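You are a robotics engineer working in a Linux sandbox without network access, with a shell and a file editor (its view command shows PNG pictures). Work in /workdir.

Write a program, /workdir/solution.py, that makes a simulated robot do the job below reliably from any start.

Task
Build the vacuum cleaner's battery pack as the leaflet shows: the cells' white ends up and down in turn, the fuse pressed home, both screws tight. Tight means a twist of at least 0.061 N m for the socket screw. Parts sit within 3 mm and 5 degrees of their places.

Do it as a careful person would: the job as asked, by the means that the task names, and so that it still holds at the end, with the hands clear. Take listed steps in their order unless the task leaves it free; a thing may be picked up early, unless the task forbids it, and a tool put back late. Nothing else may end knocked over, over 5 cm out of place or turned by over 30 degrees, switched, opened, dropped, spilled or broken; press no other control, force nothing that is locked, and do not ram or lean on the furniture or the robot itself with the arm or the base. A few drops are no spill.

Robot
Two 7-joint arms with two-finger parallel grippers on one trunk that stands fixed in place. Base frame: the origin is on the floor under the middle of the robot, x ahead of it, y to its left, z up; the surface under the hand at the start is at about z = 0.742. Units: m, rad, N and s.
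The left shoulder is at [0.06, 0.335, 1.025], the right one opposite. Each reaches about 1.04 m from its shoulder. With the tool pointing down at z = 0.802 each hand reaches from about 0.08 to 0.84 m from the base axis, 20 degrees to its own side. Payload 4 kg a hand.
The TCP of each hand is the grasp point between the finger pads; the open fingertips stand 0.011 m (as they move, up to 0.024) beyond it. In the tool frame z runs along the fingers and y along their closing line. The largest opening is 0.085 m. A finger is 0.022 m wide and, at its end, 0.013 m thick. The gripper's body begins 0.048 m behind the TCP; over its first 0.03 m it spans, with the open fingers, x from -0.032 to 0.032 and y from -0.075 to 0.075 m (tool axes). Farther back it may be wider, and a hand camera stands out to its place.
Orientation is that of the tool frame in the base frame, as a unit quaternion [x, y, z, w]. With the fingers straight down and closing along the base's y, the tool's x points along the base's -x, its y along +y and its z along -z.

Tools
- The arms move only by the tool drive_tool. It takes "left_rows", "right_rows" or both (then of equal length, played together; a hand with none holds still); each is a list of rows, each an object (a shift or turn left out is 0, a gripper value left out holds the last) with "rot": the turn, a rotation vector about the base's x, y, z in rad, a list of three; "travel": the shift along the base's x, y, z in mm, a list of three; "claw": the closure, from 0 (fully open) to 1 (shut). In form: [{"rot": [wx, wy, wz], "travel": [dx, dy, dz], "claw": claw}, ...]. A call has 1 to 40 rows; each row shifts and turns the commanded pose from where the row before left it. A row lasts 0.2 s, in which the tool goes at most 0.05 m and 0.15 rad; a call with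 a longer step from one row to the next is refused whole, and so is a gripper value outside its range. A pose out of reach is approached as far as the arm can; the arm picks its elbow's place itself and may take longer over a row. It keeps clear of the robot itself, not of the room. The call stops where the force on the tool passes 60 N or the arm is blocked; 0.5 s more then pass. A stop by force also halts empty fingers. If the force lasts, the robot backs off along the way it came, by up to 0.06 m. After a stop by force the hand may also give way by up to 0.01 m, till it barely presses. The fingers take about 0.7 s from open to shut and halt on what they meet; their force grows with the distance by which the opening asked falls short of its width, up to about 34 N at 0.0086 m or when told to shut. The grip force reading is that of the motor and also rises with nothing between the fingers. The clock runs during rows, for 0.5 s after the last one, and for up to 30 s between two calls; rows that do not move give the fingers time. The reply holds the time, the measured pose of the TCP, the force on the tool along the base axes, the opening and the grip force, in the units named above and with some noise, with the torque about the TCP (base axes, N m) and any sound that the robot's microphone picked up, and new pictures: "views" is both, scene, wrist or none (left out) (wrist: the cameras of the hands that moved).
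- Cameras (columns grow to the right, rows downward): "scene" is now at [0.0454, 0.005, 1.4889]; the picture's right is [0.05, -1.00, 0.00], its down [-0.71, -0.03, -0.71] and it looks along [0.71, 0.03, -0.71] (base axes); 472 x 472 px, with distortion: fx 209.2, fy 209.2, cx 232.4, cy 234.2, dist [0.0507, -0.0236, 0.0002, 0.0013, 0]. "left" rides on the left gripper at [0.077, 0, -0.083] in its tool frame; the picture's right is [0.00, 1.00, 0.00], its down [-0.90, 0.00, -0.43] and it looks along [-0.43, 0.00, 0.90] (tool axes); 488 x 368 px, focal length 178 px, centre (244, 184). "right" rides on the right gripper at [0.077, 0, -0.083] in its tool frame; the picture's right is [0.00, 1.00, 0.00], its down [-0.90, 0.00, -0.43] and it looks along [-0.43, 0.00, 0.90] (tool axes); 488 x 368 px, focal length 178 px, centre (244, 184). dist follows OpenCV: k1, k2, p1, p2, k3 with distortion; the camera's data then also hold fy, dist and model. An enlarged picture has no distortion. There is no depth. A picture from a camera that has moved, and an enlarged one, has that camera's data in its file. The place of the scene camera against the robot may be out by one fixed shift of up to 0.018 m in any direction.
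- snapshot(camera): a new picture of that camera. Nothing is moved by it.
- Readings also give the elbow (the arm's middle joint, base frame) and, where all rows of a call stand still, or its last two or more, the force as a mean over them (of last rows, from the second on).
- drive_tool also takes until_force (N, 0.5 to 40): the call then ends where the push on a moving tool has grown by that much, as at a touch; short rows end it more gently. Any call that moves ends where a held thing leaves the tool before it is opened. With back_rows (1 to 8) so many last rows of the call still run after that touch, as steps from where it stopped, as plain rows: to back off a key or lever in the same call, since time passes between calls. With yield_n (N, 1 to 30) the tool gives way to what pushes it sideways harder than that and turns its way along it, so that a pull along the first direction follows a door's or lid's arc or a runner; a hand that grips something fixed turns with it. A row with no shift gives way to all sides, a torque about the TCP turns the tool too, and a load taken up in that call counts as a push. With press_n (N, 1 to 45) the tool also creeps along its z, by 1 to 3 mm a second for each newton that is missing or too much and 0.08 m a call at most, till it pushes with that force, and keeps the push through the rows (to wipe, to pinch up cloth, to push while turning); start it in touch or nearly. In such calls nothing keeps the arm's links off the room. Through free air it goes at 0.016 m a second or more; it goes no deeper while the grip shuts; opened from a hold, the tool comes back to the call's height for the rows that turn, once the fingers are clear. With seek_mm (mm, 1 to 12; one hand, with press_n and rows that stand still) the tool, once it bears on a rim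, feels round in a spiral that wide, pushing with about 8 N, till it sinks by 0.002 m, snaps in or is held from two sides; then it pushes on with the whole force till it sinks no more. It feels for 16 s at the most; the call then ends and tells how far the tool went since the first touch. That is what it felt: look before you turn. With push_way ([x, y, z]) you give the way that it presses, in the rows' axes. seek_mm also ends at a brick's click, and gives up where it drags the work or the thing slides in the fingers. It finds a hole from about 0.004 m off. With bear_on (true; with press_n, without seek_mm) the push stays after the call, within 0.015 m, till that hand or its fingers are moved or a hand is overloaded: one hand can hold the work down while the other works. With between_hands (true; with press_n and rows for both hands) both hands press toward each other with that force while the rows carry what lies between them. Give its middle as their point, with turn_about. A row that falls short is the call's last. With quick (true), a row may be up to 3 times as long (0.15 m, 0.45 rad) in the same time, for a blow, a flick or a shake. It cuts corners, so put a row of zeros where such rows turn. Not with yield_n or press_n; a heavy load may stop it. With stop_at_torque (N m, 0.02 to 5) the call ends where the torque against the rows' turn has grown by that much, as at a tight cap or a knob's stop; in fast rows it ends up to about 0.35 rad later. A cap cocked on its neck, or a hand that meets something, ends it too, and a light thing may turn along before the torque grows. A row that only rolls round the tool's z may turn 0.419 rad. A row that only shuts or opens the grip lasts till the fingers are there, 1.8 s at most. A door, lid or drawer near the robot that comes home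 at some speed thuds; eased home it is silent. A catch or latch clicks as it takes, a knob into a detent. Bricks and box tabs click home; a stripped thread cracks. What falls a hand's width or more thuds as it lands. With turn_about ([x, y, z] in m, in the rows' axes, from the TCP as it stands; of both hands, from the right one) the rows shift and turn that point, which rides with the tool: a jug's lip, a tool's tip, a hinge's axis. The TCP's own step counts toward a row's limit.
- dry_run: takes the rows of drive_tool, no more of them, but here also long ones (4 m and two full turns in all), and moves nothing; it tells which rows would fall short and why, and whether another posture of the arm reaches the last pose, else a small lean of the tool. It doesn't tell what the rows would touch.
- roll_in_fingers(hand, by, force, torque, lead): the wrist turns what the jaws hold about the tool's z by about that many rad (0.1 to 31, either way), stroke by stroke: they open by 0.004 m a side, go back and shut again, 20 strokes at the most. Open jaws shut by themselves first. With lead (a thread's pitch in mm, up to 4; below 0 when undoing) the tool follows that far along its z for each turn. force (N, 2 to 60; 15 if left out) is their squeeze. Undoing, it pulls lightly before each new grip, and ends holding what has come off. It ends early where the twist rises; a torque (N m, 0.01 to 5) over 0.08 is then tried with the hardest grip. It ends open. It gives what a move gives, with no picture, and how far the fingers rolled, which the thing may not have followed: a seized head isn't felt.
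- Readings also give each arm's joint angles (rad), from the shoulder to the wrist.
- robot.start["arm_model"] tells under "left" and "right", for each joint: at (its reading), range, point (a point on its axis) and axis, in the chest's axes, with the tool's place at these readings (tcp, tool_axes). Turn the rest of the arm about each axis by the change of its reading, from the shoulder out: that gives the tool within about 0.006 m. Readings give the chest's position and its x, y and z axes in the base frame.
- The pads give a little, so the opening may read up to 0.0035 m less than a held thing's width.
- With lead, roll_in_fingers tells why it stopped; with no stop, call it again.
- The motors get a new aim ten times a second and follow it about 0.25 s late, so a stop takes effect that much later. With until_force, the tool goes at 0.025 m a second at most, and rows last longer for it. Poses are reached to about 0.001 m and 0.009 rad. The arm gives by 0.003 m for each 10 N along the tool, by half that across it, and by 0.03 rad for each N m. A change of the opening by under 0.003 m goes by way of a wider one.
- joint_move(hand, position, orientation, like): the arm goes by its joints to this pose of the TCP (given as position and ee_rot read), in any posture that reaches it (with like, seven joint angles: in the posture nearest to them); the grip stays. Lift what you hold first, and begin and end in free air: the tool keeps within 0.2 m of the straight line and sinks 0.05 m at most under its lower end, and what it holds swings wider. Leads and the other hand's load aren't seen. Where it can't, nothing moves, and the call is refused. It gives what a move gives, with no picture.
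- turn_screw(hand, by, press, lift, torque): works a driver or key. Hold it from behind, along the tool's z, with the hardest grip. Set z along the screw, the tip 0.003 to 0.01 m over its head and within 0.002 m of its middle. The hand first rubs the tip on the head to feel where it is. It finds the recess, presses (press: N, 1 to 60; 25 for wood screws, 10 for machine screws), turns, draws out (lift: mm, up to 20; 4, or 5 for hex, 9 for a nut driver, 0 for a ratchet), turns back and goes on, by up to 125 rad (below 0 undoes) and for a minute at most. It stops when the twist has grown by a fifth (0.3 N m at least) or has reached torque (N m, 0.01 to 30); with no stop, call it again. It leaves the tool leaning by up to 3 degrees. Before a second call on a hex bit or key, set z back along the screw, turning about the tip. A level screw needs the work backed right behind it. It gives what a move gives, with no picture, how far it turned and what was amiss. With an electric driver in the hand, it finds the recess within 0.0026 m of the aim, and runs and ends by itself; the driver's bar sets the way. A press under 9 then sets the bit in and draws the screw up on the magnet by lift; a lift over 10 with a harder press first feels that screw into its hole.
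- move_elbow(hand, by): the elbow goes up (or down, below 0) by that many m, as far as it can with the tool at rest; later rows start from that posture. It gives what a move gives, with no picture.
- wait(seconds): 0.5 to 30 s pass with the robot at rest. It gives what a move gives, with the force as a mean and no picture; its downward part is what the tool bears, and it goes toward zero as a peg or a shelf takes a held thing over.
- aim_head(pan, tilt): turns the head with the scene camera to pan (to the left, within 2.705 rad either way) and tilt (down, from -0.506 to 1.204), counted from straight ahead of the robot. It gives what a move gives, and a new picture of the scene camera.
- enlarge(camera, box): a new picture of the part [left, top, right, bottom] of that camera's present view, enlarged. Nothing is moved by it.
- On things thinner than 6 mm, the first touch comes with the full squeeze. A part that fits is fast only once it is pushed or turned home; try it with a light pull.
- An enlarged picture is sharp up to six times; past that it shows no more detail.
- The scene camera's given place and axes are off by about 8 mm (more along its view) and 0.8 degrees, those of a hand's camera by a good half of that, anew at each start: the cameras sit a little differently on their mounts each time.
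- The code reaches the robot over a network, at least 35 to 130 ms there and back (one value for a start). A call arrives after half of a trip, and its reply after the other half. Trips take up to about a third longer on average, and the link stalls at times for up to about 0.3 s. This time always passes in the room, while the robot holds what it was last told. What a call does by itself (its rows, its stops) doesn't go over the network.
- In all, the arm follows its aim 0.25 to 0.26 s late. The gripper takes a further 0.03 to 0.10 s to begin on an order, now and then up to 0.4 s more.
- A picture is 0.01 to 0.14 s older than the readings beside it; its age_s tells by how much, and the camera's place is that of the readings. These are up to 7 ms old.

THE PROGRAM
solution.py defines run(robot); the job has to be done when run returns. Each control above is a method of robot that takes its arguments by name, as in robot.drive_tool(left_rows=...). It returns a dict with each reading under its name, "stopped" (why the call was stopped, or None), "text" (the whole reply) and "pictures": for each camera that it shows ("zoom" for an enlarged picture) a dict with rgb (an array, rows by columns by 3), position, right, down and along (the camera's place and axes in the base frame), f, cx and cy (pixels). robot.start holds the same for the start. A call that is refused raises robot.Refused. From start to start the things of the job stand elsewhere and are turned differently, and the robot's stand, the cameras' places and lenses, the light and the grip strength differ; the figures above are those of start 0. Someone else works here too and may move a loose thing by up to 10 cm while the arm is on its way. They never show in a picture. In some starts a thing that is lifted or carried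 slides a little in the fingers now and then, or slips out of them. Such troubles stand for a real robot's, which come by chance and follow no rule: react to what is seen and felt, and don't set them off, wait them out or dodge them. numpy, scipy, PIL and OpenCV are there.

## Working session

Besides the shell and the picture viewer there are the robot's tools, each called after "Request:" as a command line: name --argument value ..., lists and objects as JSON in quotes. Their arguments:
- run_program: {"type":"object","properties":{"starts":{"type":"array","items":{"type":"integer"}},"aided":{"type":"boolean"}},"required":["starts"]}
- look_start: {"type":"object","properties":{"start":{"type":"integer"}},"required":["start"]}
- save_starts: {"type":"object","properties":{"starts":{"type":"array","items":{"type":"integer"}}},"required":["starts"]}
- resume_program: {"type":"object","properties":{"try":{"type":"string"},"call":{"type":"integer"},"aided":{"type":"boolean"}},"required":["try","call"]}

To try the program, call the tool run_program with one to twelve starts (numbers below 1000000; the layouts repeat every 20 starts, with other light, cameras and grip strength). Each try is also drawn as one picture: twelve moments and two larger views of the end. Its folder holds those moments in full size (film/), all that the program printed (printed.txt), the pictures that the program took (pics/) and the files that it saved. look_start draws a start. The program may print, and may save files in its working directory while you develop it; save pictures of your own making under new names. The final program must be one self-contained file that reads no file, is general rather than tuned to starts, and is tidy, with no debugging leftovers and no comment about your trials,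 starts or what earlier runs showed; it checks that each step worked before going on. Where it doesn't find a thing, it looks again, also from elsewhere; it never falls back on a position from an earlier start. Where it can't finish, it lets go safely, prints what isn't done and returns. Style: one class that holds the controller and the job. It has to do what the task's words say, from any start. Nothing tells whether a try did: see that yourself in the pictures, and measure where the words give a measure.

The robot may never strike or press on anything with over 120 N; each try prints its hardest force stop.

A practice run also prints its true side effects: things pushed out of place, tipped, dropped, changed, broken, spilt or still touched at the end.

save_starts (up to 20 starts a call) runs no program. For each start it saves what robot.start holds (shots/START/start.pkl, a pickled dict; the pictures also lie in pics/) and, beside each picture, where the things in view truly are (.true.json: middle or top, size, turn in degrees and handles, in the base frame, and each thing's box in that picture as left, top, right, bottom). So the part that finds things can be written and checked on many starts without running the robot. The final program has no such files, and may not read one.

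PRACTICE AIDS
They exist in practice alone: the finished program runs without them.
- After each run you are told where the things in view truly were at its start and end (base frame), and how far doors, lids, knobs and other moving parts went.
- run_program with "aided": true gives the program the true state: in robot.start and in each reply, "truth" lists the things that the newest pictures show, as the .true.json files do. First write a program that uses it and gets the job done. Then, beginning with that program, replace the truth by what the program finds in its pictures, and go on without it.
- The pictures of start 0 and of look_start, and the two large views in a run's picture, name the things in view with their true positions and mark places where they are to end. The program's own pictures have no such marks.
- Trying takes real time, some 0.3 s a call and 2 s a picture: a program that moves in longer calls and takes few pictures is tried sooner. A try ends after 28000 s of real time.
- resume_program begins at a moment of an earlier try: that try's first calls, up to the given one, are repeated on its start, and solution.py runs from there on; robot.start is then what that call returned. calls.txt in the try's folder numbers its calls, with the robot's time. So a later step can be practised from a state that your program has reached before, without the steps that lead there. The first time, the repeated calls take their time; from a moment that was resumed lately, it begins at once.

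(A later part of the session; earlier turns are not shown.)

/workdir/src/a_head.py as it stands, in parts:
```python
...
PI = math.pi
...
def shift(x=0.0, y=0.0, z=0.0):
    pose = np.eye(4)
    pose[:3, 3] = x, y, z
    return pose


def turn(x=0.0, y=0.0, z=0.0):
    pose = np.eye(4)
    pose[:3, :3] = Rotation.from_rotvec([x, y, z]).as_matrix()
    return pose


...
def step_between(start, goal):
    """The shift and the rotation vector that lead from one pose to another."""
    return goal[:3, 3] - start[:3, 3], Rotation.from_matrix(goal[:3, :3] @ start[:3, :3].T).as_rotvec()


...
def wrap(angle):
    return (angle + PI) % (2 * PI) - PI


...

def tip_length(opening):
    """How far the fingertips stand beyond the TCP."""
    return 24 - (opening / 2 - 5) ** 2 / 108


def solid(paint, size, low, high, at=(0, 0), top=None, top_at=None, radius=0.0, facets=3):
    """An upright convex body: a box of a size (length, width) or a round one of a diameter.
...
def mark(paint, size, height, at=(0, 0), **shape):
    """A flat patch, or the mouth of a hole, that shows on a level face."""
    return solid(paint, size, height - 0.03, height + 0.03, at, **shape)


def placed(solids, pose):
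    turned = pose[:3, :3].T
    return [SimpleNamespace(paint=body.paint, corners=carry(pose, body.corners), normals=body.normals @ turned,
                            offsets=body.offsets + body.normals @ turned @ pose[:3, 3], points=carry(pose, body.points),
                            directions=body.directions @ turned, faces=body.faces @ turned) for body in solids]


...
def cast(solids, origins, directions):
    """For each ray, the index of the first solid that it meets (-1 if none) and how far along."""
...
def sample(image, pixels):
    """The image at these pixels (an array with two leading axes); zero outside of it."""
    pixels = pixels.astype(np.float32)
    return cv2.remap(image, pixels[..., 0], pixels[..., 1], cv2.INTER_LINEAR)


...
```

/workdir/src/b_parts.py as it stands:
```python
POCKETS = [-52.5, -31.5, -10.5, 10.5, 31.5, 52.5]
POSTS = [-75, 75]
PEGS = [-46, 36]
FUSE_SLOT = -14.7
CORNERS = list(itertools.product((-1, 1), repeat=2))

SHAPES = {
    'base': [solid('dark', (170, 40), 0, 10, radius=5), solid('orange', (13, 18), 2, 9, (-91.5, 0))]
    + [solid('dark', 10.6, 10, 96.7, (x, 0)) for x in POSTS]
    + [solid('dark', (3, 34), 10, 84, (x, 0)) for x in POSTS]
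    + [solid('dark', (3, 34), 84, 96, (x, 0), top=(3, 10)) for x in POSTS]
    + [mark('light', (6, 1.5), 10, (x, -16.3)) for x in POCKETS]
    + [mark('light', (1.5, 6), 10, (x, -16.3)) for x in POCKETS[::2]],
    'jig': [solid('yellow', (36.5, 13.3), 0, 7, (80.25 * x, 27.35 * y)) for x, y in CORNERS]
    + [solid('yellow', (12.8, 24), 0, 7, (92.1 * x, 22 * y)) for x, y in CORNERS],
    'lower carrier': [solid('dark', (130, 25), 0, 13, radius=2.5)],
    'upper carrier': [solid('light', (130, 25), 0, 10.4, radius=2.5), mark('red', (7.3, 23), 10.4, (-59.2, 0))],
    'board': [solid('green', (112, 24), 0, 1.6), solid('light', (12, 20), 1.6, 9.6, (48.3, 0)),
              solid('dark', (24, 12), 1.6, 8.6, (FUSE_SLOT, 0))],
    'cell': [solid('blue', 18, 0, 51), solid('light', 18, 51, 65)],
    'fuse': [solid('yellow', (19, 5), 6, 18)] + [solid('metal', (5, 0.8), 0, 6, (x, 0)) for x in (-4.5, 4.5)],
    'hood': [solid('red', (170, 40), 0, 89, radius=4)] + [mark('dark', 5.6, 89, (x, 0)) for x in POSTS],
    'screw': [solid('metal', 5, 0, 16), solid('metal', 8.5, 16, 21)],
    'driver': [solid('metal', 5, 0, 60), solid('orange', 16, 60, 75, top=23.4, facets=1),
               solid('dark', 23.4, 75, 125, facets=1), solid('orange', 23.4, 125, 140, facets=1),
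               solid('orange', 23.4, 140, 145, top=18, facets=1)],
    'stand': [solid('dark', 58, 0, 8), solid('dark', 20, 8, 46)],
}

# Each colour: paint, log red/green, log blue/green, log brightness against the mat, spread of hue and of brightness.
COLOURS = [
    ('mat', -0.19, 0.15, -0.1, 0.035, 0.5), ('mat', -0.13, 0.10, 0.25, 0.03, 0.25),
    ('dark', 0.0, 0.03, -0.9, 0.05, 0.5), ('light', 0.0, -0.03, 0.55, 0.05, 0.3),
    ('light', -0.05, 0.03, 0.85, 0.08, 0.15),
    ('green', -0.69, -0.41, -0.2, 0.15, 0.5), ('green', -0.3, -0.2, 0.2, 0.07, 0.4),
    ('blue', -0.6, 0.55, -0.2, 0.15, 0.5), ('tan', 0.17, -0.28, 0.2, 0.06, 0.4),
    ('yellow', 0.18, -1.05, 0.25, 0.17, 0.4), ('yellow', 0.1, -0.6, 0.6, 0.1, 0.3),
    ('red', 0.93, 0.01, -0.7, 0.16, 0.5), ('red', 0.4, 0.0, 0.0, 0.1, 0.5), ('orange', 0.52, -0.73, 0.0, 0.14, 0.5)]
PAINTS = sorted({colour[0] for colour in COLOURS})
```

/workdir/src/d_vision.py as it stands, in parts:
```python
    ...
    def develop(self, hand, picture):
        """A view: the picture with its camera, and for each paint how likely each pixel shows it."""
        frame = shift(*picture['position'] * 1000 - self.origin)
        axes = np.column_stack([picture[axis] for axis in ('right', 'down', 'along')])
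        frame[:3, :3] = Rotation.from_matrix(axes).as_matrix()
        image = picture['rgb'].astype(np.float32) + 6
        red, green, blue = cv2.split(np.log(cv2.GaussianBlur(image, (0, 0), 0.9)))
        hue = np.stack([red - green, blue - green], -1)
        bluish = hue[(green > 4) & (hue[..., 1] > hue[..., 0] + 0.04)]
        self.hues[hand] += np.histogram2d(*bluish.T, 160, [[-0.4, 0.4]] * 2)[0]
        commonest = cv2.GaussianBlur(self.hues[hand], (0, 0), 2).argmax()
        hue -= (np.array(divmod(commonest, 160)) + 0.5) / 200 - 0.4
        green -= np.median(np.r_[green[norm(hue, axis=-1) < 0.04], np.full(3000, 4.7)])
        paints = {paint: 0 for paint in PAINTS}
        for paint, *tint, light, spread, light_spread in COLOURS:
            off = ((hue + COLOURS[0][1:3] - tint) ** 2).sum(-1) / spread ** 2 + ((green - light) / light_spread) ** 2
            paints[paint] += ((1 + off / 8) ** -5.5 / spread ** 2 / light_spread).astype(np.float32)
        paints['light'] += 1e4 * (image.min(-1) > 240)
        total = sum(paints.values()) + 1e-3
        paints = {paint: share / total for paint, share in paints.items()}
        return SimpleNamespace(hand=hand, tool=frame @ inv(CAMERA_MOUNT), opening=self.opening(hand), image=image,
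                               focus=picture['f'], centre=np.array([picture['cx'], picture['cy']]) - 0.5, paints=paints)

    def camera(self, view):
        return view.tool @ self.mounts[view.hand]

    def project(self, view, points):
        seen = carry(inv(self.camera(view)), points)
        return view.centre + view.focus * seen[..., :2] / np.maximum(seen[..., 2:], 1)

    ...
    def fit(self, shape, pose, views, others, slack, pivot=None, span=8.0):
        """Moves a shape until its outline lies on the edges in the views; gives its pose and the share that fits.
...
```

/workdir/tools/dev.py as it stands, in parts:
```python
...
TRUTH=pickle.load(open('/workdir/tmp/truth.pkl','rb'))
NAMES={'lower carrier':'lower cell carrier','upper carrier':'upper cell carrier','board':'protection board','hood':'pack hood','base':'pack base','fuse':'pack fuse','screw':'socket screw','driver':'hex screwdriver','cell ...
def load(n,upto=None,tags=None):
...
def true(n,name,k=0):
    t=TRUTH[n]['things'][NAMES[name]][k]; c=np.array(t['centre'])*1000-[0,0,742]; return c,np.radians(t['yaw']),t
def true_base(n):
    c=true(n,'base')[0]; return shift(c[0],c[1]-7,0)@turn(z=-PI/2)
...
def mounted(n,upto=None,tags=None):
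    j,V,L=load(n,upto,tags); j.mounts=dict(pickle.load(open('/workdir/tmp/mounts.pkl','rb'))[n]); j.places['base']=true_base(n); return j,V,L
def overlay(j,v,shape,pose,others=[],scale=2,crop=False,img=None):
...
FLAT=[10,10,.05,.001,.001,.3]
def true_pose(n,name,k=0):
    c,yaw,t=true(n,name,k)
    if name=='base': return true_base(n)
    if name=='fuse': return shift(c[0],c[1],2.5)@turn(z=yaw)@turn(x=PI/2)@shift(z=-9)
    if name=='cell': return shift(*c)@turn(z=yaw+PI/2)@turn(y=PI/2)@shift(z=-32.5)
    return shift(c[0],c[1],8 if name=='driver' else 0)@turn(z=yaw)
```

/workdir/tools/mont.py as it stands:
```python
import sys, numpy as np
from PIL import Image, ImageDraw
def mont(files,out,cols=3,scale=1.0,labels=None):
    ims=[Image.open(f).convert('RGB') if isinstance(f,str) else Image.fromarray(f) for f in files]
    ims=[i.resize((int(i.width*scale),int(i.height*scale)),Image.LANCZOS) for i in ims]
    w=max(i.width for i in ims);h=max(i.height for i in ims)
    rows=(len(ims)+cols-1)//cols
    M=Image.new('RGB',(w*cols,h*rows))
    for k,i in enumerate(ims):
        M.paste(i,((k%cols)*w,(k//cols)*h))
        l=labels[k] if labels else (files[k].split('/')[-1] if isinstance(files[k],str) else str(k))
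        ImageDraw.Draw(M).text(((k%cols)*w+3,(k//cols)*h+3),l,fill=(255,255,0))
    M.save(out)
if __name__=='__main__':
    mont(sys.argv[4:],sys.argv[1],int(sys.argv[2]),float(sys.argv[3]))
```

```bash
cd /workdir && python - <<'E'
s=open('src/b_parts.py').read()
a=s.index("SHAPES = {"); b=s.index("# Each colour")
s=s[:a].replace("-14.7","-14")+'''SHAPES = {
    'base': [solid('dark', (170.4, 39.8), 0, 9.8, radius=4), solid('orange', (13, 18), 2, 9, (-91.5, 0))]
    + [body for x in POSTS for body in (
        solid('dark', 11.2, 9.8, 96.7, (x, 0)), solid('dark', (8, 3), 9.8, 82, (x * 1.053, 0)),
        solid('dark', (3, 34), 9.8, 82, (x, 0)), solid('dark', (3, 34), 82, 96, (x, 0), top=(3, 19)))]
    + [mark('light', (6, 1.8), 9.8, (x, -16.6)) for x in POCKETS]
    + [mark('light', (1.8, 6), 9.8, (x, -16.6)) for x in POCKETS[::2]],
    'jig': [solid('yellow', (36.5, 13.3), 0, 7, (80.25 * x, 27.35 * y)) for x, y in CORNERS]
    + [solid('yellow', (12.8, 24), 0, 7, (92.1 * x, 22 * y)) for x, y in CORNERS],
    'lower carrier': [solid('dark', (130, 24.9), 0, 13, radius=3)],
    'upper carrier': [solid('light', (130, 24.7), 0, 10.3, radius=3), mark('red', (7.2, 23.8), 10.3, (-60.2, 0))]
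    + [solid('metal', 3, 10.3, 17, (x, 0)) for x in PEGS],
    'board': [solid('green', (111.4, 23.7), 0, 1.6), solid('light', (11.7, 19.8), 1.6, 9.6, (49.2, 0)),
              solid('dark', (23.6, 11.4), 1.6, 8.6, (FUSE_SLOT, 0))]
    + [mark('mat', 4.2, z, (x, 0)) for x in PEGS for z in (0, 1.6)],
    'cell': [solid('blue', 17.7, 0, 50.3), solid('light', 17.7, 50.3, 65)],
    'fuse': [solid('yellow', (18.5, 4.8), 6, 17.7)] + [solid('metal', (5, 0.8), 0, 6, (x, 0)) for x in (-4.5, 4.5)],
    'hood': [solid('red', (170, 39.8), 0, 86.5, radius=4.8), solid('red', (170, 39.8), 86.5, 89, top=(167, 37), radius=4.8)]
    + [mark('dark', 5.2, 89, (x, 0)) for x in POSTS],
    'screw': [solid('metal', 8.4, 16, 21), solid('metal', 4.8, 0, 16), mark('light', 7.3, 21), mark('metal', 4.4, 21.05)],
    'driver': [solid('dark', 23, 84.5, 125, facets=1), solid('orange', 19.2, 66, 84.5, top=23, facets=1),
               solid('orange', 23, 125, 138, facets=1), solid('orange', 23, 138, 145, top=15, facets=1),
               solid('metal', 5.2, 10, 66), solid('metal', 4.2, 0, 10)],
    'stand': [solid('dark', 58, 0, 8), solid('dark', 20, 8, 46)],
}

# The ways in which each thing may rest on the mat.
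RESTING = {
    'base': [shift()], 'lower carrier': [shift()], 'upper carrier': [shift()], 'hood': [shift()],
    'board': [shift(), shift(z=13), shift(z=9.2) @ turn(x=PI)],
    'cell': [shift(-32.5, 0, 12) @ turn(y=PI / 2)],
    'fuse': [shift(0, 9, 2.5) @ turn(x=PI / 2)],
    'screw': [shift()],
    'driver': [shift(z=8)],
}

'''+s[b:]
s=s.replace("PAINTS = sorted({colour[0] for colour in COLOURS})","PAINTS = sorted({colour[0] for colour in COLOURS})\nMAP_PITCH = 2")
open('src/b_parts.py','w').write(s)
s=open('src/d_vision.py').read()
s+='''
    def surroundings(self, *but):
        """The solids of all things whose places are known."""
        return [body for name, pose in self.places.items() if name not in but
                for body in placed(SHAPES[kind(name)], pose)]

    def plan_map(self, views, masks, paint, height, corner, size):
        """How much the views agree on a paint at a height, over a map whose rows run along x."""
        total, weight = 0.0, 0.3
        for view, mask in zip(views, masks):
            frame = inv(self.camera(view)) @ shift(*corner, height)
            lens = np.array([[view.focus, 0, view.centre[0]], [0, view.focus, view.centre[1]], [0, 0, 1]])
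            warp = lens @ frame[:3, [1, 0, 3]] * [MAP_PITCH, MAP_PITCH, 1]
            share = 1 - view.paints['mat'] if paint == 'metal' else view.paints[paint]
            seen = cv2.warpPerspective(np.dstack([share * mask, mask]), warp, size[::-1], flags=cv2.WARP_INVERSE_MAP | 1)
            total, weight = total + seen[..., 0], weight + seen[..., 1]
        return (total + 0.06) / weight

    def candidates(self, shape, views, others, corner, size):
        """The likeliest poses of a shape on a map, by the paints that it would show from above."""
        masks = [np.ones(view.image.shape[:2], np.float32) for view in views]
        for view, mask in zip(views, masks):
            for body in others:
                cv2.fillConvexPoly(mask, cv2.convexHull(self.project(view, body.corners).clip(-5000, 5000).astype(np.int32)), 0)
        found = []
        for rest in RESTING[shape]:
            solids = placed(SHAPES[shape], rest)
            half = int(max(norm(body.corners[:, :2], axis=1).max() for body in solids) / MAP_PITCH) + 6
            spots = np.mgrid[-half:half + 1, -half:half + 1].reshape(2, -1).T * MAP_PITCH
            first, reach = cast(solids, np.column_stack([spots, np.full(len(spots), 200)]),
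                                np.tile([0, 0, -1], (len(spots), 1)))
            paints = np.array([body.paint for body in solids] + [''])[first]
            body = (first >= 0).reshape(2 * half + 1, -1).astype(np.float32)
            ring = cv2.dilate(body, np.ones((9, 9))) - cv2.dilate(body, np.ones((3, 3)))
            layers = [(self.plan_map(views, masks, 'mat', np.mean(200 - reach[first >= 0]), corner, size), ring / ring.sum() * 0.5)]
            shares = {paint: np.sqrt(np.mean(paints == paint)) for paint in sorted(set(paints) - {'', 'mat'})}
            for paint, share in shares.items():
                stamp = (paints == paint).reshape(body.shape).astype(np.float32)
                layers.append((self.plan_map(views, masks, paint, np.mean(200 - reach[paints == paint]), corner, size),
                               stamp / stamp.sum() * share / sum(shares.values())))
            yaws = np.arange(0, 360, 6 if half > 12 else 20)
            scores = np.array([sum(cv2.filter2D(chart, -1, cv2.warpAffine(stamp, cv2.getRotationMatrix2D((half, half), yaw, 1), body.shape),
                                                borderType=cv2.BORDER_CONSTANT) for chart, stamp in layers) for yaw in yaws.tolist()])
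            for _ in range(2):
                yaw, row, column = np.unravel_index(scores.argmax(), scores.shape)
                pose = shift(*corner + np.array([row, column]) * MAP_PITCH) @ turn(z=math.radians(yaws[yaw])) @ rest
                found.append((scores.max(), pose))
                scores[:, max(row - 10, 0):row + 11, max(column - 10, 0):column + 11] = 0
        return sorted(found, key=lambda entry: -entry[0])
'''
open('src/d_vision.py','w').write(s)
s=open('src/a_head.py').read()
s=s.replace('''def tip_length(''','''def kind(name):
    return name.rstrip(' 123456')


def tip_length(''')
open('src/a_head.py','w').write(s)
E
cat > tmp/t9.py <<'E'
exec(open('/workdir/tools/dev.py').read())
for n in eval(sys.argv[1]):
    j,V,L=mounted(n,9); vs=V['survey']; b=j.places['base'][:3,3]; j.places['jig']=j.places['base']; print('start',n); t=time.time()
    for name in ['hood','driver','board','upper carrier','lower carrier','cell 1','cell 2','fuse','screw 1','screw 2']:
        sh=kind(name); C=j.candidates(sh,vs,j.surroundings(),b[:2]+[-150,-480],(200,450))
        T=[true_pose(n,sh,k) for k in range(len(TRUTH[n]['things'][NAMES[sh]]))]
        o=''
        for sc,P in C[:3]:
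            Tk=min(T,key=lambda t:norm(t[:2,3]-P[:2,3])); d,w=step_between(Tk,P); o+=f' | {sc:.2f} d={norm(d[:2]):.0f} a={np.degrees(norm(w)):.0f} z={P[2,3]:.0f}'
        print('  ',name.ljust(14),o); j.places[name]=j.fit(sh,C[0][1],vs,j.surroundings(),FLAT)[0]
        if name=='driver': j.places['stand']=shift(z=-8)@j.places[name]
    print(time.time()-t)
E
timeout 280 python tmp/t9.py 0,6 > tmp/d1.txt 2>&1 & timeout 280 python tmp/t9.py 11,13; wait; cat tmp/d1.txt
```

```text
start 11
   hood            | 0.97 d=27 a=177 z=0 | 0.93 d=3 a=177 z=0
   driver          | 0.74 d=4 a=109 z=8 | 0.49 d=432 a=169 z=8
   board           | 1.09 d=2 a=4 z=13 | 1.02 d=3 a=180 z=9 | 1.02 d=6 a=4 z=0
   upper carrier   | 1.28 d=1 a=0 z=0 | 1.05 d=21 a=180 z=0
   lower carrier   | 0.94 d=437 a=12 z=0 | 0.94 d=457 a=12 z=0
   cell 1          | 0.92 d=7 a=12 z=12 | 0.86 d=5 a=6 z=12
   cell 2          | 0.86 d=5 a=6 z=12 | 0.85 d=1 a=0 z=12
   fuse            | 1.27 d=2 a=7 z=2 | 0.64 d=233 a=113 z=2
   screw 1         | 1.10 d=138 a=69 z=0 | 1.09 d=107 a=169 z=0
   screw 2         | 1.09 d=107 a=169 z=0 | 1.09 d=168 a=69 z=0
28.019784927368164
start 13
   hood            | 1.14 d=1 a=178 z=0 | 1.02 d=22 a=178 z=0
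   driver          | 0.89 d=4 a=89 z=8 | 0.51 d=323 a=89 z=8
   board           | 1.06 d=2 a=3 z=13 | 1.03 d=2 a=3 z=0 | 0.94 d=4 a=180 z=9
   upper carrier   | 1.24 d=1 a=1 z=0 | 1.01 d=22 a=179 z=0
   lower carrier   | 1.11 d=3 a=1 z=0 | 1.04 d=27 a=1 z=0
   cell 1          | 0.87 d=7 a=8 z=12 | 0.83 d=6 a=8 z=12
   cell 2          | 0.83 d=6 a=8 z=12 | 0.81 d=6 a=8 z=12
   fuse            | 1.21 d=22 a=175 z=2 | 0.65 d=310 a=165 z=2
   screw 1         | 1.11 d=193 a=24 z=0 | 1.09 d=352 a=124 z=0
   screw 2         | 1.09 d=352 a=124 z=0 | 1.09 d=365 a=167 z=0
33.694066762924194
start 0
   hood            | 0.93 d=21 a=178 z=0 | 0.91 d=44 a=2 z=0
   driver          | 0.86 d=6 a=101 z=8 | 0.50 d=205 a=161 z=8
   board           | 1.18 d=1 a=2 z=13 | 1.16 d=2 a=2 z=0 | 1.10 d=6 a=180 z=9
   upper carrier   | 1.30 d=1 a=2 z=0 | 1.05 d=21 a=178 z=0
   lower carrier   | 1.22 d=1 a=178 z=0 | 1.09 d=25 a=2 z=0
   cell 1          | 0.85 d=10 a=10 z=12 | 0.82 d=49 a=158 z=12
   cell 2          | 0.82 d=10 a=4 z=12 | 0.81 d=4 a=4 z=12
   fuse            | 1.25 d=1 a=5 z=2 | 0.66 d=293 a=75 z=2
   screw 1         | 1.15 d=1 a=70 z=0 | 1.14 d=405 a=2 z=0
   screw 2         | 1.14 d=405 a=2 z=0 | 1.12 d=263 a=2 z=0
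28.046858549118042
start 6
   hood            | 1.11 d=2 a=3 z=0 | 1.01 d=24 a=177 z=0
   driver          | 0.84 d=4 a=67 z=8 | 0.50 d=353 a=87 z=8
   board           | 1.30 d=1 a=180 z=9 | 1.12 d=23 a=180 z=9 | 0.93 d=1 a=3 z=0
   upper carrier   | 1.32 d=1 a=2 z=0 | 1.09 d=23 a=178 z=0
   lower carrier   | 1.25 d=3 a=3 z=0 | 1.11 d=23 a=177 z=0
   cell 1          | 0.87 d=7 a=12 z=12 | 0.82 d=6 a=6 z=12
   cell 2          | 0.82 d=6 a=6 z=12 | 0.82 d=5 a=6 z=12
   fuse            | 1.21 d=0 a=6 z=2 | 0.65 d=283 a=174 z=2
   screw 1         | 1.11 d=245 a=60 z=0 | 1.07 d=157 a=40 z=0
   screw 2         | 1.07 d=157 a=40 z=0 | 1.07 d=126 a=40 z=0
32.99755907058716
```

```bash
cd /workdir && python - <<'E'
s=open('src/d_vision.py').read()
a=s.index("            body = (first >= 0).reshape"); b=s.index("            yaws = np.arange")
s=s[:a]+'''            body = (first >= 0).reshape(2 * half + 1, -1).astype(np.float32)
            ring = cv2.dilate(body, np.ones((9, 9))) - cv2.dilate(body, np.ones((3, 3)))
            shares = {paint: np.sqrt(np.mean(paints == paint)) for paint in sorted(set(paints) - {'', 'mat'})}
            layers = []
            for paint, share in shares.items():
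                stamp = (paints == paint).reshape(body.shape).astype(np.float32)
                stamp *= share / sum(shares.values()) / stamp.sum()
                layers.append((self.plan_map(views, masks, paint, np.mean(200 - reach[paints == paint]), corner, size) ** 2,
                               stamp - (paint == solids[0].paint) * 1.5 * ring / ring.sum()))
'''+s[b:]
s=s.replace("return (total + 0.06) / weight","return total / weight").replace("total, weight = 0.0, 0.3","total, weight = 0.0, 0.25")
open('src/d_vision.py','w').write(s)
E
sed -i "s/\[-150,-480\],(200,450)/[-140,-470],(195,440)/" tmp/t9.py
timeout 280 python tmp/t9.py 0,6 > tmp/d1.txt 2>&1 & timeout 280 python tmp/t9.py 11,13; wait; cat tmp/d1.txt
```

```text
start 11
   hood            | 0.47 d=10 a=3 z=0 | 0.41 d=34 a=177 z=0
   driver          | 0.20 d=5 a=109 z=8 | 0.03 d=25 a=131 z=8
   board           | 0.59 d=2 a=2 z=13 | 0.48 d=6 a=180 z=9 | 0.43 d=6 a=2 z=0
   upper carrier   | 0.78 d=1 a=0 z=0 | 0.48 d=21 a=180 z=0
   lower carrier   | 0.41 d=444 a=12 z=0 | 0.41 d=468 a=12 z=0
   cell 1          | 0.69 d=2 a=0 z=12 | 0.68 d=5 a=6 z=12
   cell 2          | 0.68 d=5 a=6 z=12 | 0.68 d=2 a=0 z=12
   fuse            | 0.71 d=2 a=7 z=2 | 0.29 d=268 a=167 z=3
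   screw 1         | 0.37 d=125 a=169 z=0 | 0.37 d=1 a=69 z=0
   screw 2         | 0.37 d=1 a=69 z=0 | 0.36 d=447 a=168 z=0
19.42681884765625
start 13
   hood            | 0.60 d=1 a=178 z=0 | 0.42 d=22 a=178 z=0
   driver          | 0.30 d=4 a=89 z=8 | 0.04 d=25 a=151 z=8
   board           | 0.49 d=0 a=3 z=13 | 0.43 d=2 a=3 z=0 | 0.39 d=13 a=180 z=9
   upper carrier   | 0.70 d=1 a=1 z=0 | 0.41 d=22 a=179 z=0
   lower carrier   | 0.58 d=3 a=1 z=0 | 0.47 d=27 a=1 z=0
   cell 1          | 0.66 d=6 a=8 z=12 | 0.66 d=4 a=2 z=12
   cell 2          | 0.66 d=4 a=2 z=12 | 0.66 d=2 a=2 z=12
   fuse            | 0.67 d=22 a=175 z=2 | 0.29 d=261 a=165 z=2
   screw 1         | 0.44 d=450 a=93 z=0 | 0.39 d=439 a=93 z=0
   screw 2         | 0.39 d=439 a=93 z=0 | 0.39 d=446 a=93 z=0
20.483863592147827
start 0
   hood            | 0.25 d=23 a=178 z=0 | 0.22 d=4 a=176 z=0
   driver          | 0.40 d=6 a=101 z=8 | 0.04 d=26 a=119 z=8
   board           | 0.66 d=1 a=2 z=13 | 0.63 d=6 a=180 z=9 | 0.60 d=2 a=2 z=0
   upper carrier   | 0.76 d=1 a=2 z=0 | 0.47 d=21 a=178 z=0
   lower carrier   | 0.71 d=1 a=178 z=0 | 0.51 d=25 a=178 z=0
   cell 1          | 0.68 d=5 a=4 z=12 | 0.67 d=4 a=4 z=12
   cell 2          | 0.67 d=4 a=4 z=12 | 0.66 d=4 a=4 z=12
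   fuse            | 0.70 d=1 a=5 z=2 | 0.29 d=188 a=95 z=3
   screw 1         | 0.53 d=1 a=70 z=0 | 0.49 d=405 a=2 z=0
   screw 2         | 0.49 d=405 a=2 z=0 | 0.46 d=340 a=70 z=0
19.213412284851074
start 6
   hood            | 0.44 d=3 a=177 z=0 | 0.27 d=24 a=177 z=0
   driver          | 0.25 d=4 a=67 z=8 | 0.03 d=24 a=93 z=8
   board           | 0.69 d=1 a=180 z=9 | 0.48 d=23 a=180 z=9 | 0.38 d=3 a=3 z=13
   upper carrier   | 0.78 d=1 a=2 z=0 | 0.49 d=23 a=178 z=0
   lower carrier   | 0.66 d=3 a=3 z=0 | 0.49 d=22 a=177 z=0
   cell 1          | 0.67 d=3 a=0 z=12 | 0.67 d=4 a=6 z=12
   cell 2          | 0.67 d=4 a=6 z=12 | 0.66 d=6 a=6 z=12
   fuse            | 0.67 d=0 a=6 z=2 | 0.29 d=272 a=166 z=3
   screw 1         | 0.41 d=420 a=106 z=0 | 0.40 d=323 a=106 z=0
   screw 2         | 0.53 d=421 a=106 z=0 | 0.50 d=407 a=106 z=0
20.417053937911987
```

```bash
cd /workdir && cat > tmp/t10.py <<'E'
exec(open('/workdir/tools/dev.py').read())
ims=[]
for n in (0,11,13):
    j,V,L=mounted(n,9); vs=V['survey']; b=j.places['base'][:3,3]; m=[np.ones((368,488),np.float32)]*8
    g=lambda p,h:(j.plan_map(vs,m,p,h,b[:2]+[-160,-490],(220,470))**2*255).astype(np.uint8)
    ims+=[np.dstack([g('metal',21)]*3),np.dstack([g('red',89),g('green',5),g('dark',13)])]
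mont(ims,'/workdir/tmp/a.png',2,1.7,['']*24)
E
timeout 280 python tmp/t10.py
```

```text
(no output)
```

View /workdir/tmp/a.png

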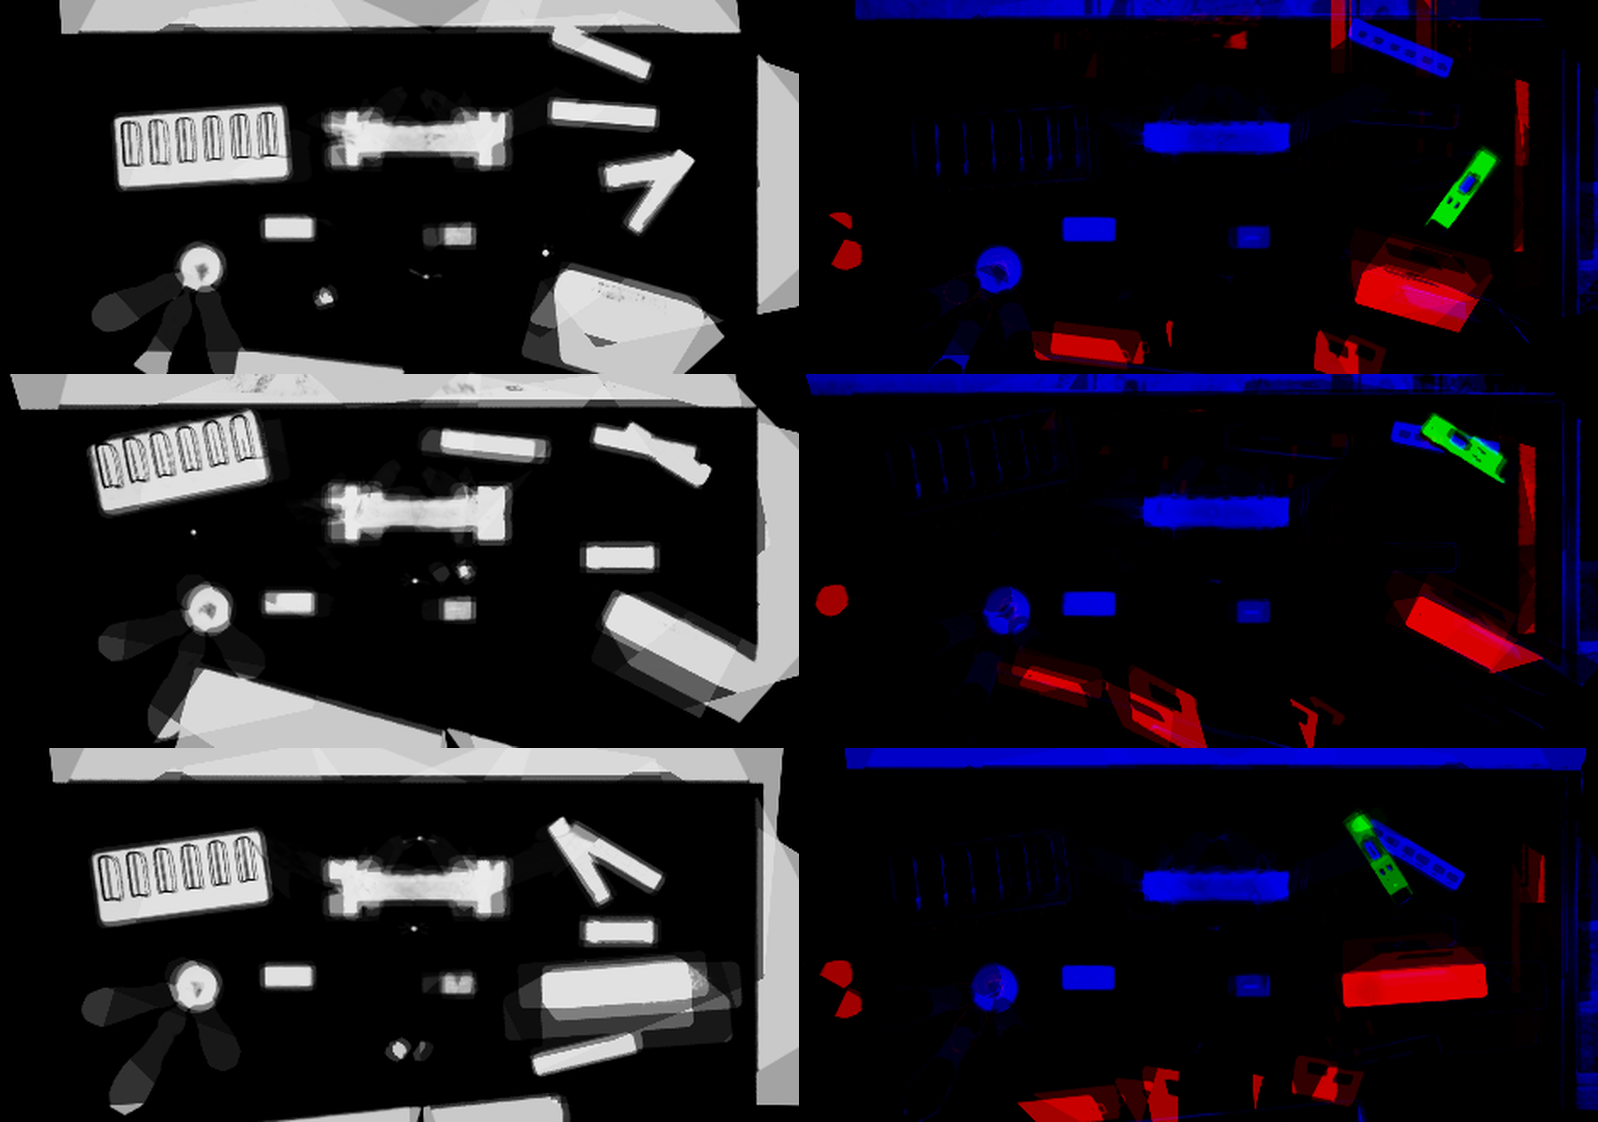

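```bash
cd /workdir && python - <<'E'
s=open('src/d_vision.py').read()
a=s.index("    def plan_map(")
s=s[:a]+'''    def masks(self, views, solids):
        """For each view, an image that is 0 where the solids show and 1 elsewhere."""
        masks = [np.ones(view.image.shape[:2], np.float32) for view in views]
        for (view, mask), body in itertools.product(zip(views, masks), solids):
            corners = self.project(view, body.corners).clip(-5000, 5000)
            cv2.fillConvexPoly(mask, cv2.convexHull(corners.round().astype(np.int32)), 0)
        return masks

    def chart(self, views, masks, paint, height):
        """Two maps of the work area at a height: how much the views agree on a paint there, and how well they see it."""
        total = 0.0
        for view, mask in zip(views, masks):
            frame = inv(self.camera(view)) @ shift(*self.map_corner, height)
            lens = np.array([[view.focus, 0, view.centre[0]], [0, view.focus, view.centre[1]], [0, 0, 1]])
            total += cv2.warpPerspective(np.dstack([view.paints[paint] * mask, mask]),
                                         lens @ frame[:3, [1, 0, 3]] * [MAP_PITCH, MAP_PITCH, 1], MAP_SIZE[::-1],
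                                         flags=cv2.WARP_INVERSE_MAP | cv2.INTER_LINEAR)
        return total[..., 0] / (total[..., 1] + 0.15), total[..., 1] / (total[..., 1] + 0.15)

    def candidates(self, shape, views, masks):
        """The likeliest poses of a shape with their scores, by the paints that it would show from above."""
        found = []
        for rest in RESTING[shape]:
            solids = placed(SHAPES[shape], rest)
            half = int(max(norm(body.corners[:, :2], axis=1).max() for body in solids) / MAP_PITCH) + 6
            spots = np.mgrid[-half:half + 1, -half:half + 1, 100:101].reshape(3, -1).T * MAP_PITCH
            first, depth = (result.reshape(2 * half + 1, -1)
                            for result in cast(solids, spots, np.tile([0, 0, -1], (len(spots), 1))))
            paints = np.array([body.paint for body in solids] + ['mat'])[first]
            paints[(first >= 0) & (solids[0].paint == 'metal')] = 'metal'
            shares = {paint: np.sqrt(np.mean(paints == paint)) for paint in set(paints.flat) - {'mat'}}
            charts = {paint: self.chart(views, masks, paint, np.mean(100 * MAP_PITCH - depth[paints == paint])) for paint in shares}
            agreed, seen = charts[max(shares, key=shares.get)]
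            body = (first >= 0).astype(np.float32)
            ring = cv2.dilate(body, np.ones((9, 9))) - cv2.dilate(body, np.ones((3, 3)))

            def mean_under(chart, stamp, yaw):
                stamp = cv2.warpAffine(stamp.astype(np.float32), cv2.getRotationMatrix2D((half, half), yaw, 1), stamp.shape)
                return cv2.filter2D(chart, -1, stamp / stamp.sum(), borderType=cv2.BORDER_CONSTANT)

            yaws = np.arange(0, 360 / (SYMMETRY.get(shape, 1) if abs(rest[2, 2]) > 0.9 else 1), min(15, 220 / half))
            scores = np.array([sum(share * mean_under(charts[paint][0] ** 2, paints == paint, yaw) for paint, share in shares.items())
                               * mean_under(seen - agreed, ring, yaw) ** 2 / (mean_under(seen, body, yaw) + 0.2) for yaw in yaws])
            for _ in range(4):
                turned, *spot = np.unravel_index(scores.argmax(), scores.shape)
                pose = shift(*self.map_corner + np.array(spot) * MAP_PITCH) @ turn(z=math.radians(yaws[turned])) @ rest
                found.append((scores.max() / sum(shares.values()), pose))
                rows, columns = (slice(max(index - half // 2, 0), index + half // 2 + 1) for index in spot)
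                scores[np.cos(np.radians(yaws - yaws[turned])) > 0, rows, columns] = 0
        return sorted(found, key=lambda entry: -entry[0])

    def find(self, name, views):
        """Searches the views for a thing; gives its likeliest pose and how sure that is."""
        shape, others = kind(name), self.surroundings(name)
        candidates = self.candidates(shape, views, self.masks(views, others))
        results = []
        for score, pose in candidates[:5]:
            if score >= 0.5 * candidates[0][0]:
                fitted, quality = self.fit(shape, pose, views, others, TILTED if shape == 'board' else LEVEL)
                results.append((quality * score ** 0.3, quality, score, fitted))
        return sorted(results, key=lambda entry: -entry[0])
'''
s=s.replace("""        return SimpleNamespace(hand=hand, tool""","""        usual = cv2.medianBlur(picture['rgb'][..., 1].copy(), 21) + 6.0
        paints['metal'] = np.clip(np.abs(np.log(image[..., 1] / usual)) * 4 - 0.6, 1 - paints['mat'], 1).astype(np.float32)
        return SimpleNamespace(hand=hand, tool""")
open('src/d_vision.py','w').write(s)
s=open('src/b_parts.py').read()
s=s.replace("MAP_PITCH = 2","""MAP_PITCH = 2
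MAP_SIZE = (210, 450)
SYMMETRY = {'lower carrier': 2, 'hood': 2, 'fuse': 2, 'driver': 8, 'cell': 24, 'screw': 24}
LEVEL = [10, 10, 0.3, 0.003, 0.003, 0.3]
TILTED = [10, 10, 8, 0.2, 0.2, 0.3]""")
s=s.replace("shift(-32.5, 0, 12)","shift(-32.5, 0, 13)")
open('src/b_parts.py','w').write(s)
s=open('tools/dev.py').read()
s=s.replace("j.places['base']=true_base(n); return j,V,L","j.places['base']=true_base(n); j.map_corner=true_base(n)[:2,3]+[-150,-470]; return j,V,L")
open('tools/dev.py','w').write(s)
E
cat > tmp/t9.py <<'E'
exec(open('/workdir/tools/dev.py').read())
for n in eval(sys.argv[1]):
    j,V,L=mounted(n,tags=['survey','pack hood']); vs=V['survey']; j.places['jig']=j.places['base']; print('start',n); t=time.time()
    for name in ['hood','driver','board','upper carrier','lower carrier']+[f'cell {k}' for k in range(1,7)]+['fuse','screw 1','screw 2']:
        sh=kind(name); C=j.find(name,vs+V['pack hood']*(sh=='hood'))
        T=[true_pose(n,sh,k) for k in range(len(TRUTH[n]['things'][NAMES[sh]]))]
        o='';bad=[]
        for r,q,sc,P in C:
            Tk=min(T,key=lambda t:norm(t[:2,3]-P[:2,3])); d,w=step_between(Tk,P); a=np.degrees(norm(w)); 
            if sh in('hood','lower carrier'): a=min(a,180-a)
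            if sh in('screw','driver'): a=0
            if sh=='board': a=abs(np.degrees(wrap(math.atan2(P[1,0],P[0,0])-math.atan2(Tk[1,0],Tk[0,0]))))
            b=norm(d[:2])>(4 if sh=='board' else 2.5) or a>4; bad.append(b)
            if len(bad)==1 or (b and sum(bad)==1): o+=f' | r={r:.2f} q={q:.2f} s={sc:.2f} d={norm(d[:2]):.1f} a={a:.0f}'+(f' z={P[2,3]:.1f} up={P[:3,2]}' if sh=='board' else '')
        alt=[c[0] for c,b in zip(C,bad) if b]
        if bad[0] or C[0][0]<.5 or (alt and alt[0]>.85*C[0][0]) or (sh=='board' and C[0][3][2,3]>1.5): print('  ','BAD' if bad[0] else '   ',name.ljust(14),o)
        j.places[name]=C[0][3]
        if name=='driver': j.places['stand']=shift(z=-8)@j.places[name]
    print('   t',round(time.time()-t),flush=True)
E
timeout 500 python tmp/t9.py 0,6,4,15 > tmp/d1.txt 2>&1 & timeout 500 python tmp/t9.py 11,13,19,1; wait; cat tmp/d1.txt
```

```text
start 11
       driver          | r=0.42 q=0.77 s=0.13 d=0.6 a=0
       board           | r=0.67 q=0.85 s=0.45 d=0.3 a=0 z=13.1 up=[-0.   -0.01  1.  ] | r=0.47 q=0.64 s=0.36 d=0.3 a=179 z=14.6 up=[ 0.    0.01 -1.  ]
       cell 2          | r=0.50 q=0.59 s=0.56 d=1.1 a=0
       cell 3          | r=0.49 q=0.59 s=0.54 d=0.9 a=1
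       cell 4          | r=0.49 q=0.60 s=0.50 d=1.1 a=1 | r=0.35 q=0.46 s=0.37 d=12.2 a=1
       cell 5          | r=0.47 q=0.56 s=0.55 d=1.1 a=1 | r=0.35 q=0.46 s=0.37 d=12.2 a=1
       cell 6          | r=0.45 q=0.54 s=0.55 d=0.2 a=0 | r=0.35 q=0.46 s=0.37 d=12.2 a=1
   t 74
start 13
       driver          | r=0.46 q=0.76 s=0.20 d=0.7 a=0
       board           | r=0.65 q=0.86 s=0.39 d=1.4 a=0 z=9.4 up=[ 0.23 -0.15  0.96] | r=0.50 q=0.71 s=0.32 d=0.6 a=180 z=11.1 up=[-0.24  0.16 -0.96]
       cell 5          | r=0.48 q=0.58 s=0.53 d=0.2 a=0 | r=0.37 q=0.49 s=0.40 d=53.5 a=179
       cell 6          | r=0.44 q=0.53 s=0.52 d=0.5 a=0 | r=0.37 q=0.50 s=0.37 d=11.5 a=2
   t 76
start 19
       driver          | r=0.31 q=0.66 s=0.08 d=1.1 a=0 | r=0.07 q=0.14 s=0.11 d=28.8 a=0
       board           | r=0.57 q=0.81 s=0.31 d=0.6 a=0 z=7.2 up=[-0.18  0.01  0.98] | r=0.45 q=0.64 s=0.31 d=1.5 a=180 z=8.5 up=[ 0.18 -0.02 -0.98]
       cell 5          | r=0.49 q=0.58 s=0.55 d=0.9 a=0 | r=0.37 q=0.50 s=0.38 d=50.2 a=178
       cell 6          | r=0.48 q=0.57 s=0.55 d=1.5 a=1 | r=0.37 q=0.50 s=0.38 d=50.2 a=178
   t 75
start 1
       driver          | r=0.37 q=0.79 s=0.08 d=0.4 a=0 | r=0.10 q=0.23 s=0.07 d=15.6 a=0
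       cell 6          | r=0.49 q=0.59 s=0.52 d=0.4 a=0 | r=0.40 q=0.53 s=0.38 d=50.4 a=179
   t 76
start 0
       driver          | r=0.50 q=0.75 s=0.26 d=1.1 a=0
       board           | r=0.69 q=0.86 s=0.50 d=0.9 a=0 z=9.0 up=[ 0.12 -0.09  0.99] | r=0.57 q=0.71 s=0.48 d=0.5 a=180 z=10.3 up=[-0.14  0.07 -0.99]
       cell 4          | r=0.50 q=0.60 s=0.54 d=0.9 a=0 | r=0.39 q=0.50 s=0.43 d=51.1 a=177
       cell 5          | r=0.48 q=0.58 s=0.53 d=0.6 a=0 | r=0.39 q=0.50 s=0.43 d=51.1 a=177
       cell 6          | r=0.46 q=0.55 s=0.56 d=1.0 a=0 | r=0.39 q=0.50 s=0.43 d=51.1 a=177
   t 71
start 6
       driver          | r=0.45 q=0.76 s=0.17 d=0.7 a=0
       board           | r=0.67 q=0.82 s=0.51 d=0.4 a=0 z=9.1 up=[ 0.05  0.02 -1.  ] | r=0.63 q=0.77 s=0.51 d=0.3 a=180 z=9.0 up=[ 0.05  0.01 -1.  ]
       cell 4          | r=0.47 q=0.57 s=0.54 d=0.5 a=0 | r=0.36 q=0.47 s=0.43 d=51.2 a=175
       cell 5          | r=0.46 q=0.56 s=0.54 d=0.4 a=0 | r=0.39 q=0.50 s=0.42 d=51.4 a=178
       cell 6          | r=0.44 q=0.53 s=0.54 d=0.9 a=2 | r=0.36 q=0.47 s=0.43 d=51.2 a=175
   t 73
start 4
   BAD driver          | r=0.11 q=0.20 s=0.11 d=7.3 a=0
       board           | r=0.66 q=0.83 s=0.46 d=1.3 a=0 z=11.6 up=[ 0.18 -0.27  0.94] | r=0.45 q=0.57 s=0.47 d=1.4 a=179 z=13.6 up=[-0.17  0.29 -0.94]
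       cell 6          | r=0.49 q=0.59 s=0.56 d=0.8 a=1 | r=0.35 q=0.48 s=0.37 d=49.9 a=179
   t 78
start 15
       driver          | r=0.49 q=0.74 s=0.24 d=0.7 a=0
       board           | r=0.59 q=0.80 s=0.35 d=0.7 a=0 z=9.7 up=[-0.08 -0.17  0.98] | r=0.49 q=0.64 s=0.40 d=1.0 a=180 z=11.1 up=[ 0.06  0.17 -0.98]
   BAD lower carrier   | r=0.59 q=0.84 s=0.30 d=14.1 a=0
       cell 3          | r=0.49 q=0.60 s=0.49 d=0.8 a=0
       cell 4          | r=0.48 q=0.58 s=0.55 d=0.9 a=0 | r=0.38 q=0.49 s=0.43 d=51.9 a=178
       cell 5          | r=0.48 q=0.59 s=0.52 d=1.9 a=2 | r=0.38 q=0.50 s=0.41 d=52.5 a=178
       cell 6          | r=0.46 q=0.56 s=0.53 d=0.3 a=1 | r=0.38 q=0.50 s=0.41 d=52.5 a=178
   t 75
```

```bash
cd /workdir
cat > tmp/t11.py <<'E'
exec(open('/workdir/tools/dev.py').read())
ims=[]
for n in (11,0,4):
    j,V,L=mounted(n,9); vs=V['survey']+V['start']; b=j.places['base'][:3,3]
    # photo-consistent height along x, for a band of y in front of the leaflet
    xs=np.arange(180,480,2.); zs=np.arange(0,290,2.); ys=np.arange(-120,60,2.)
    out=[]
    for y0 in(-100,50):
        X,Z=np.meshgrid(xs,zs); cost=0
        for dy in np.arange(-20,21,4):
            P=np.stack([X+b[0],np.full_like(X,y0+dy+b[1]),Z],-1); S=np.array([sample(v.image,j.project(v,P)) for v in vs]); ok=S[...,0]>0
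            S=np.log(S[...,1]+1)-np.log(S[...,0]+1); w=ok*1.; m=(S*w).sum(0)/(w.sum(0)+1e-6); cost=cost+np.where(w.sum(0)>1,((S-m)**2*w).sum(0)/np.maximum(w.sum(0)-1,1),.05)
        out.append(np.clip(255-np.sqrt(cost/11)*1200,0,255).astype(np.uint8)[::-1])
    sc=L[0][2]['pictures']['scene']['rgb'][40:300,60:420]
    ims+=[cv2.resize(sc,None,fx=1.5,fy=1.5)]
mont(ims,'/workdir/tmp/a.png',3,1,['']*24)
import json
print([ (t['name'],t['centre'],t['size'],t['yaw'],t['tilt']) for n in range(20) for t in json.load(open(f'/workdir/shots/{n}/pics/000_scene.true.json'))['things'] if 'leaf' in t['name'] or 'card' in t['name'] or 'sheet' not in t['name'] and t['size'][2]>.16][:8])
E
timeout 280 python tmp/t11.py
```

```text
[]
```

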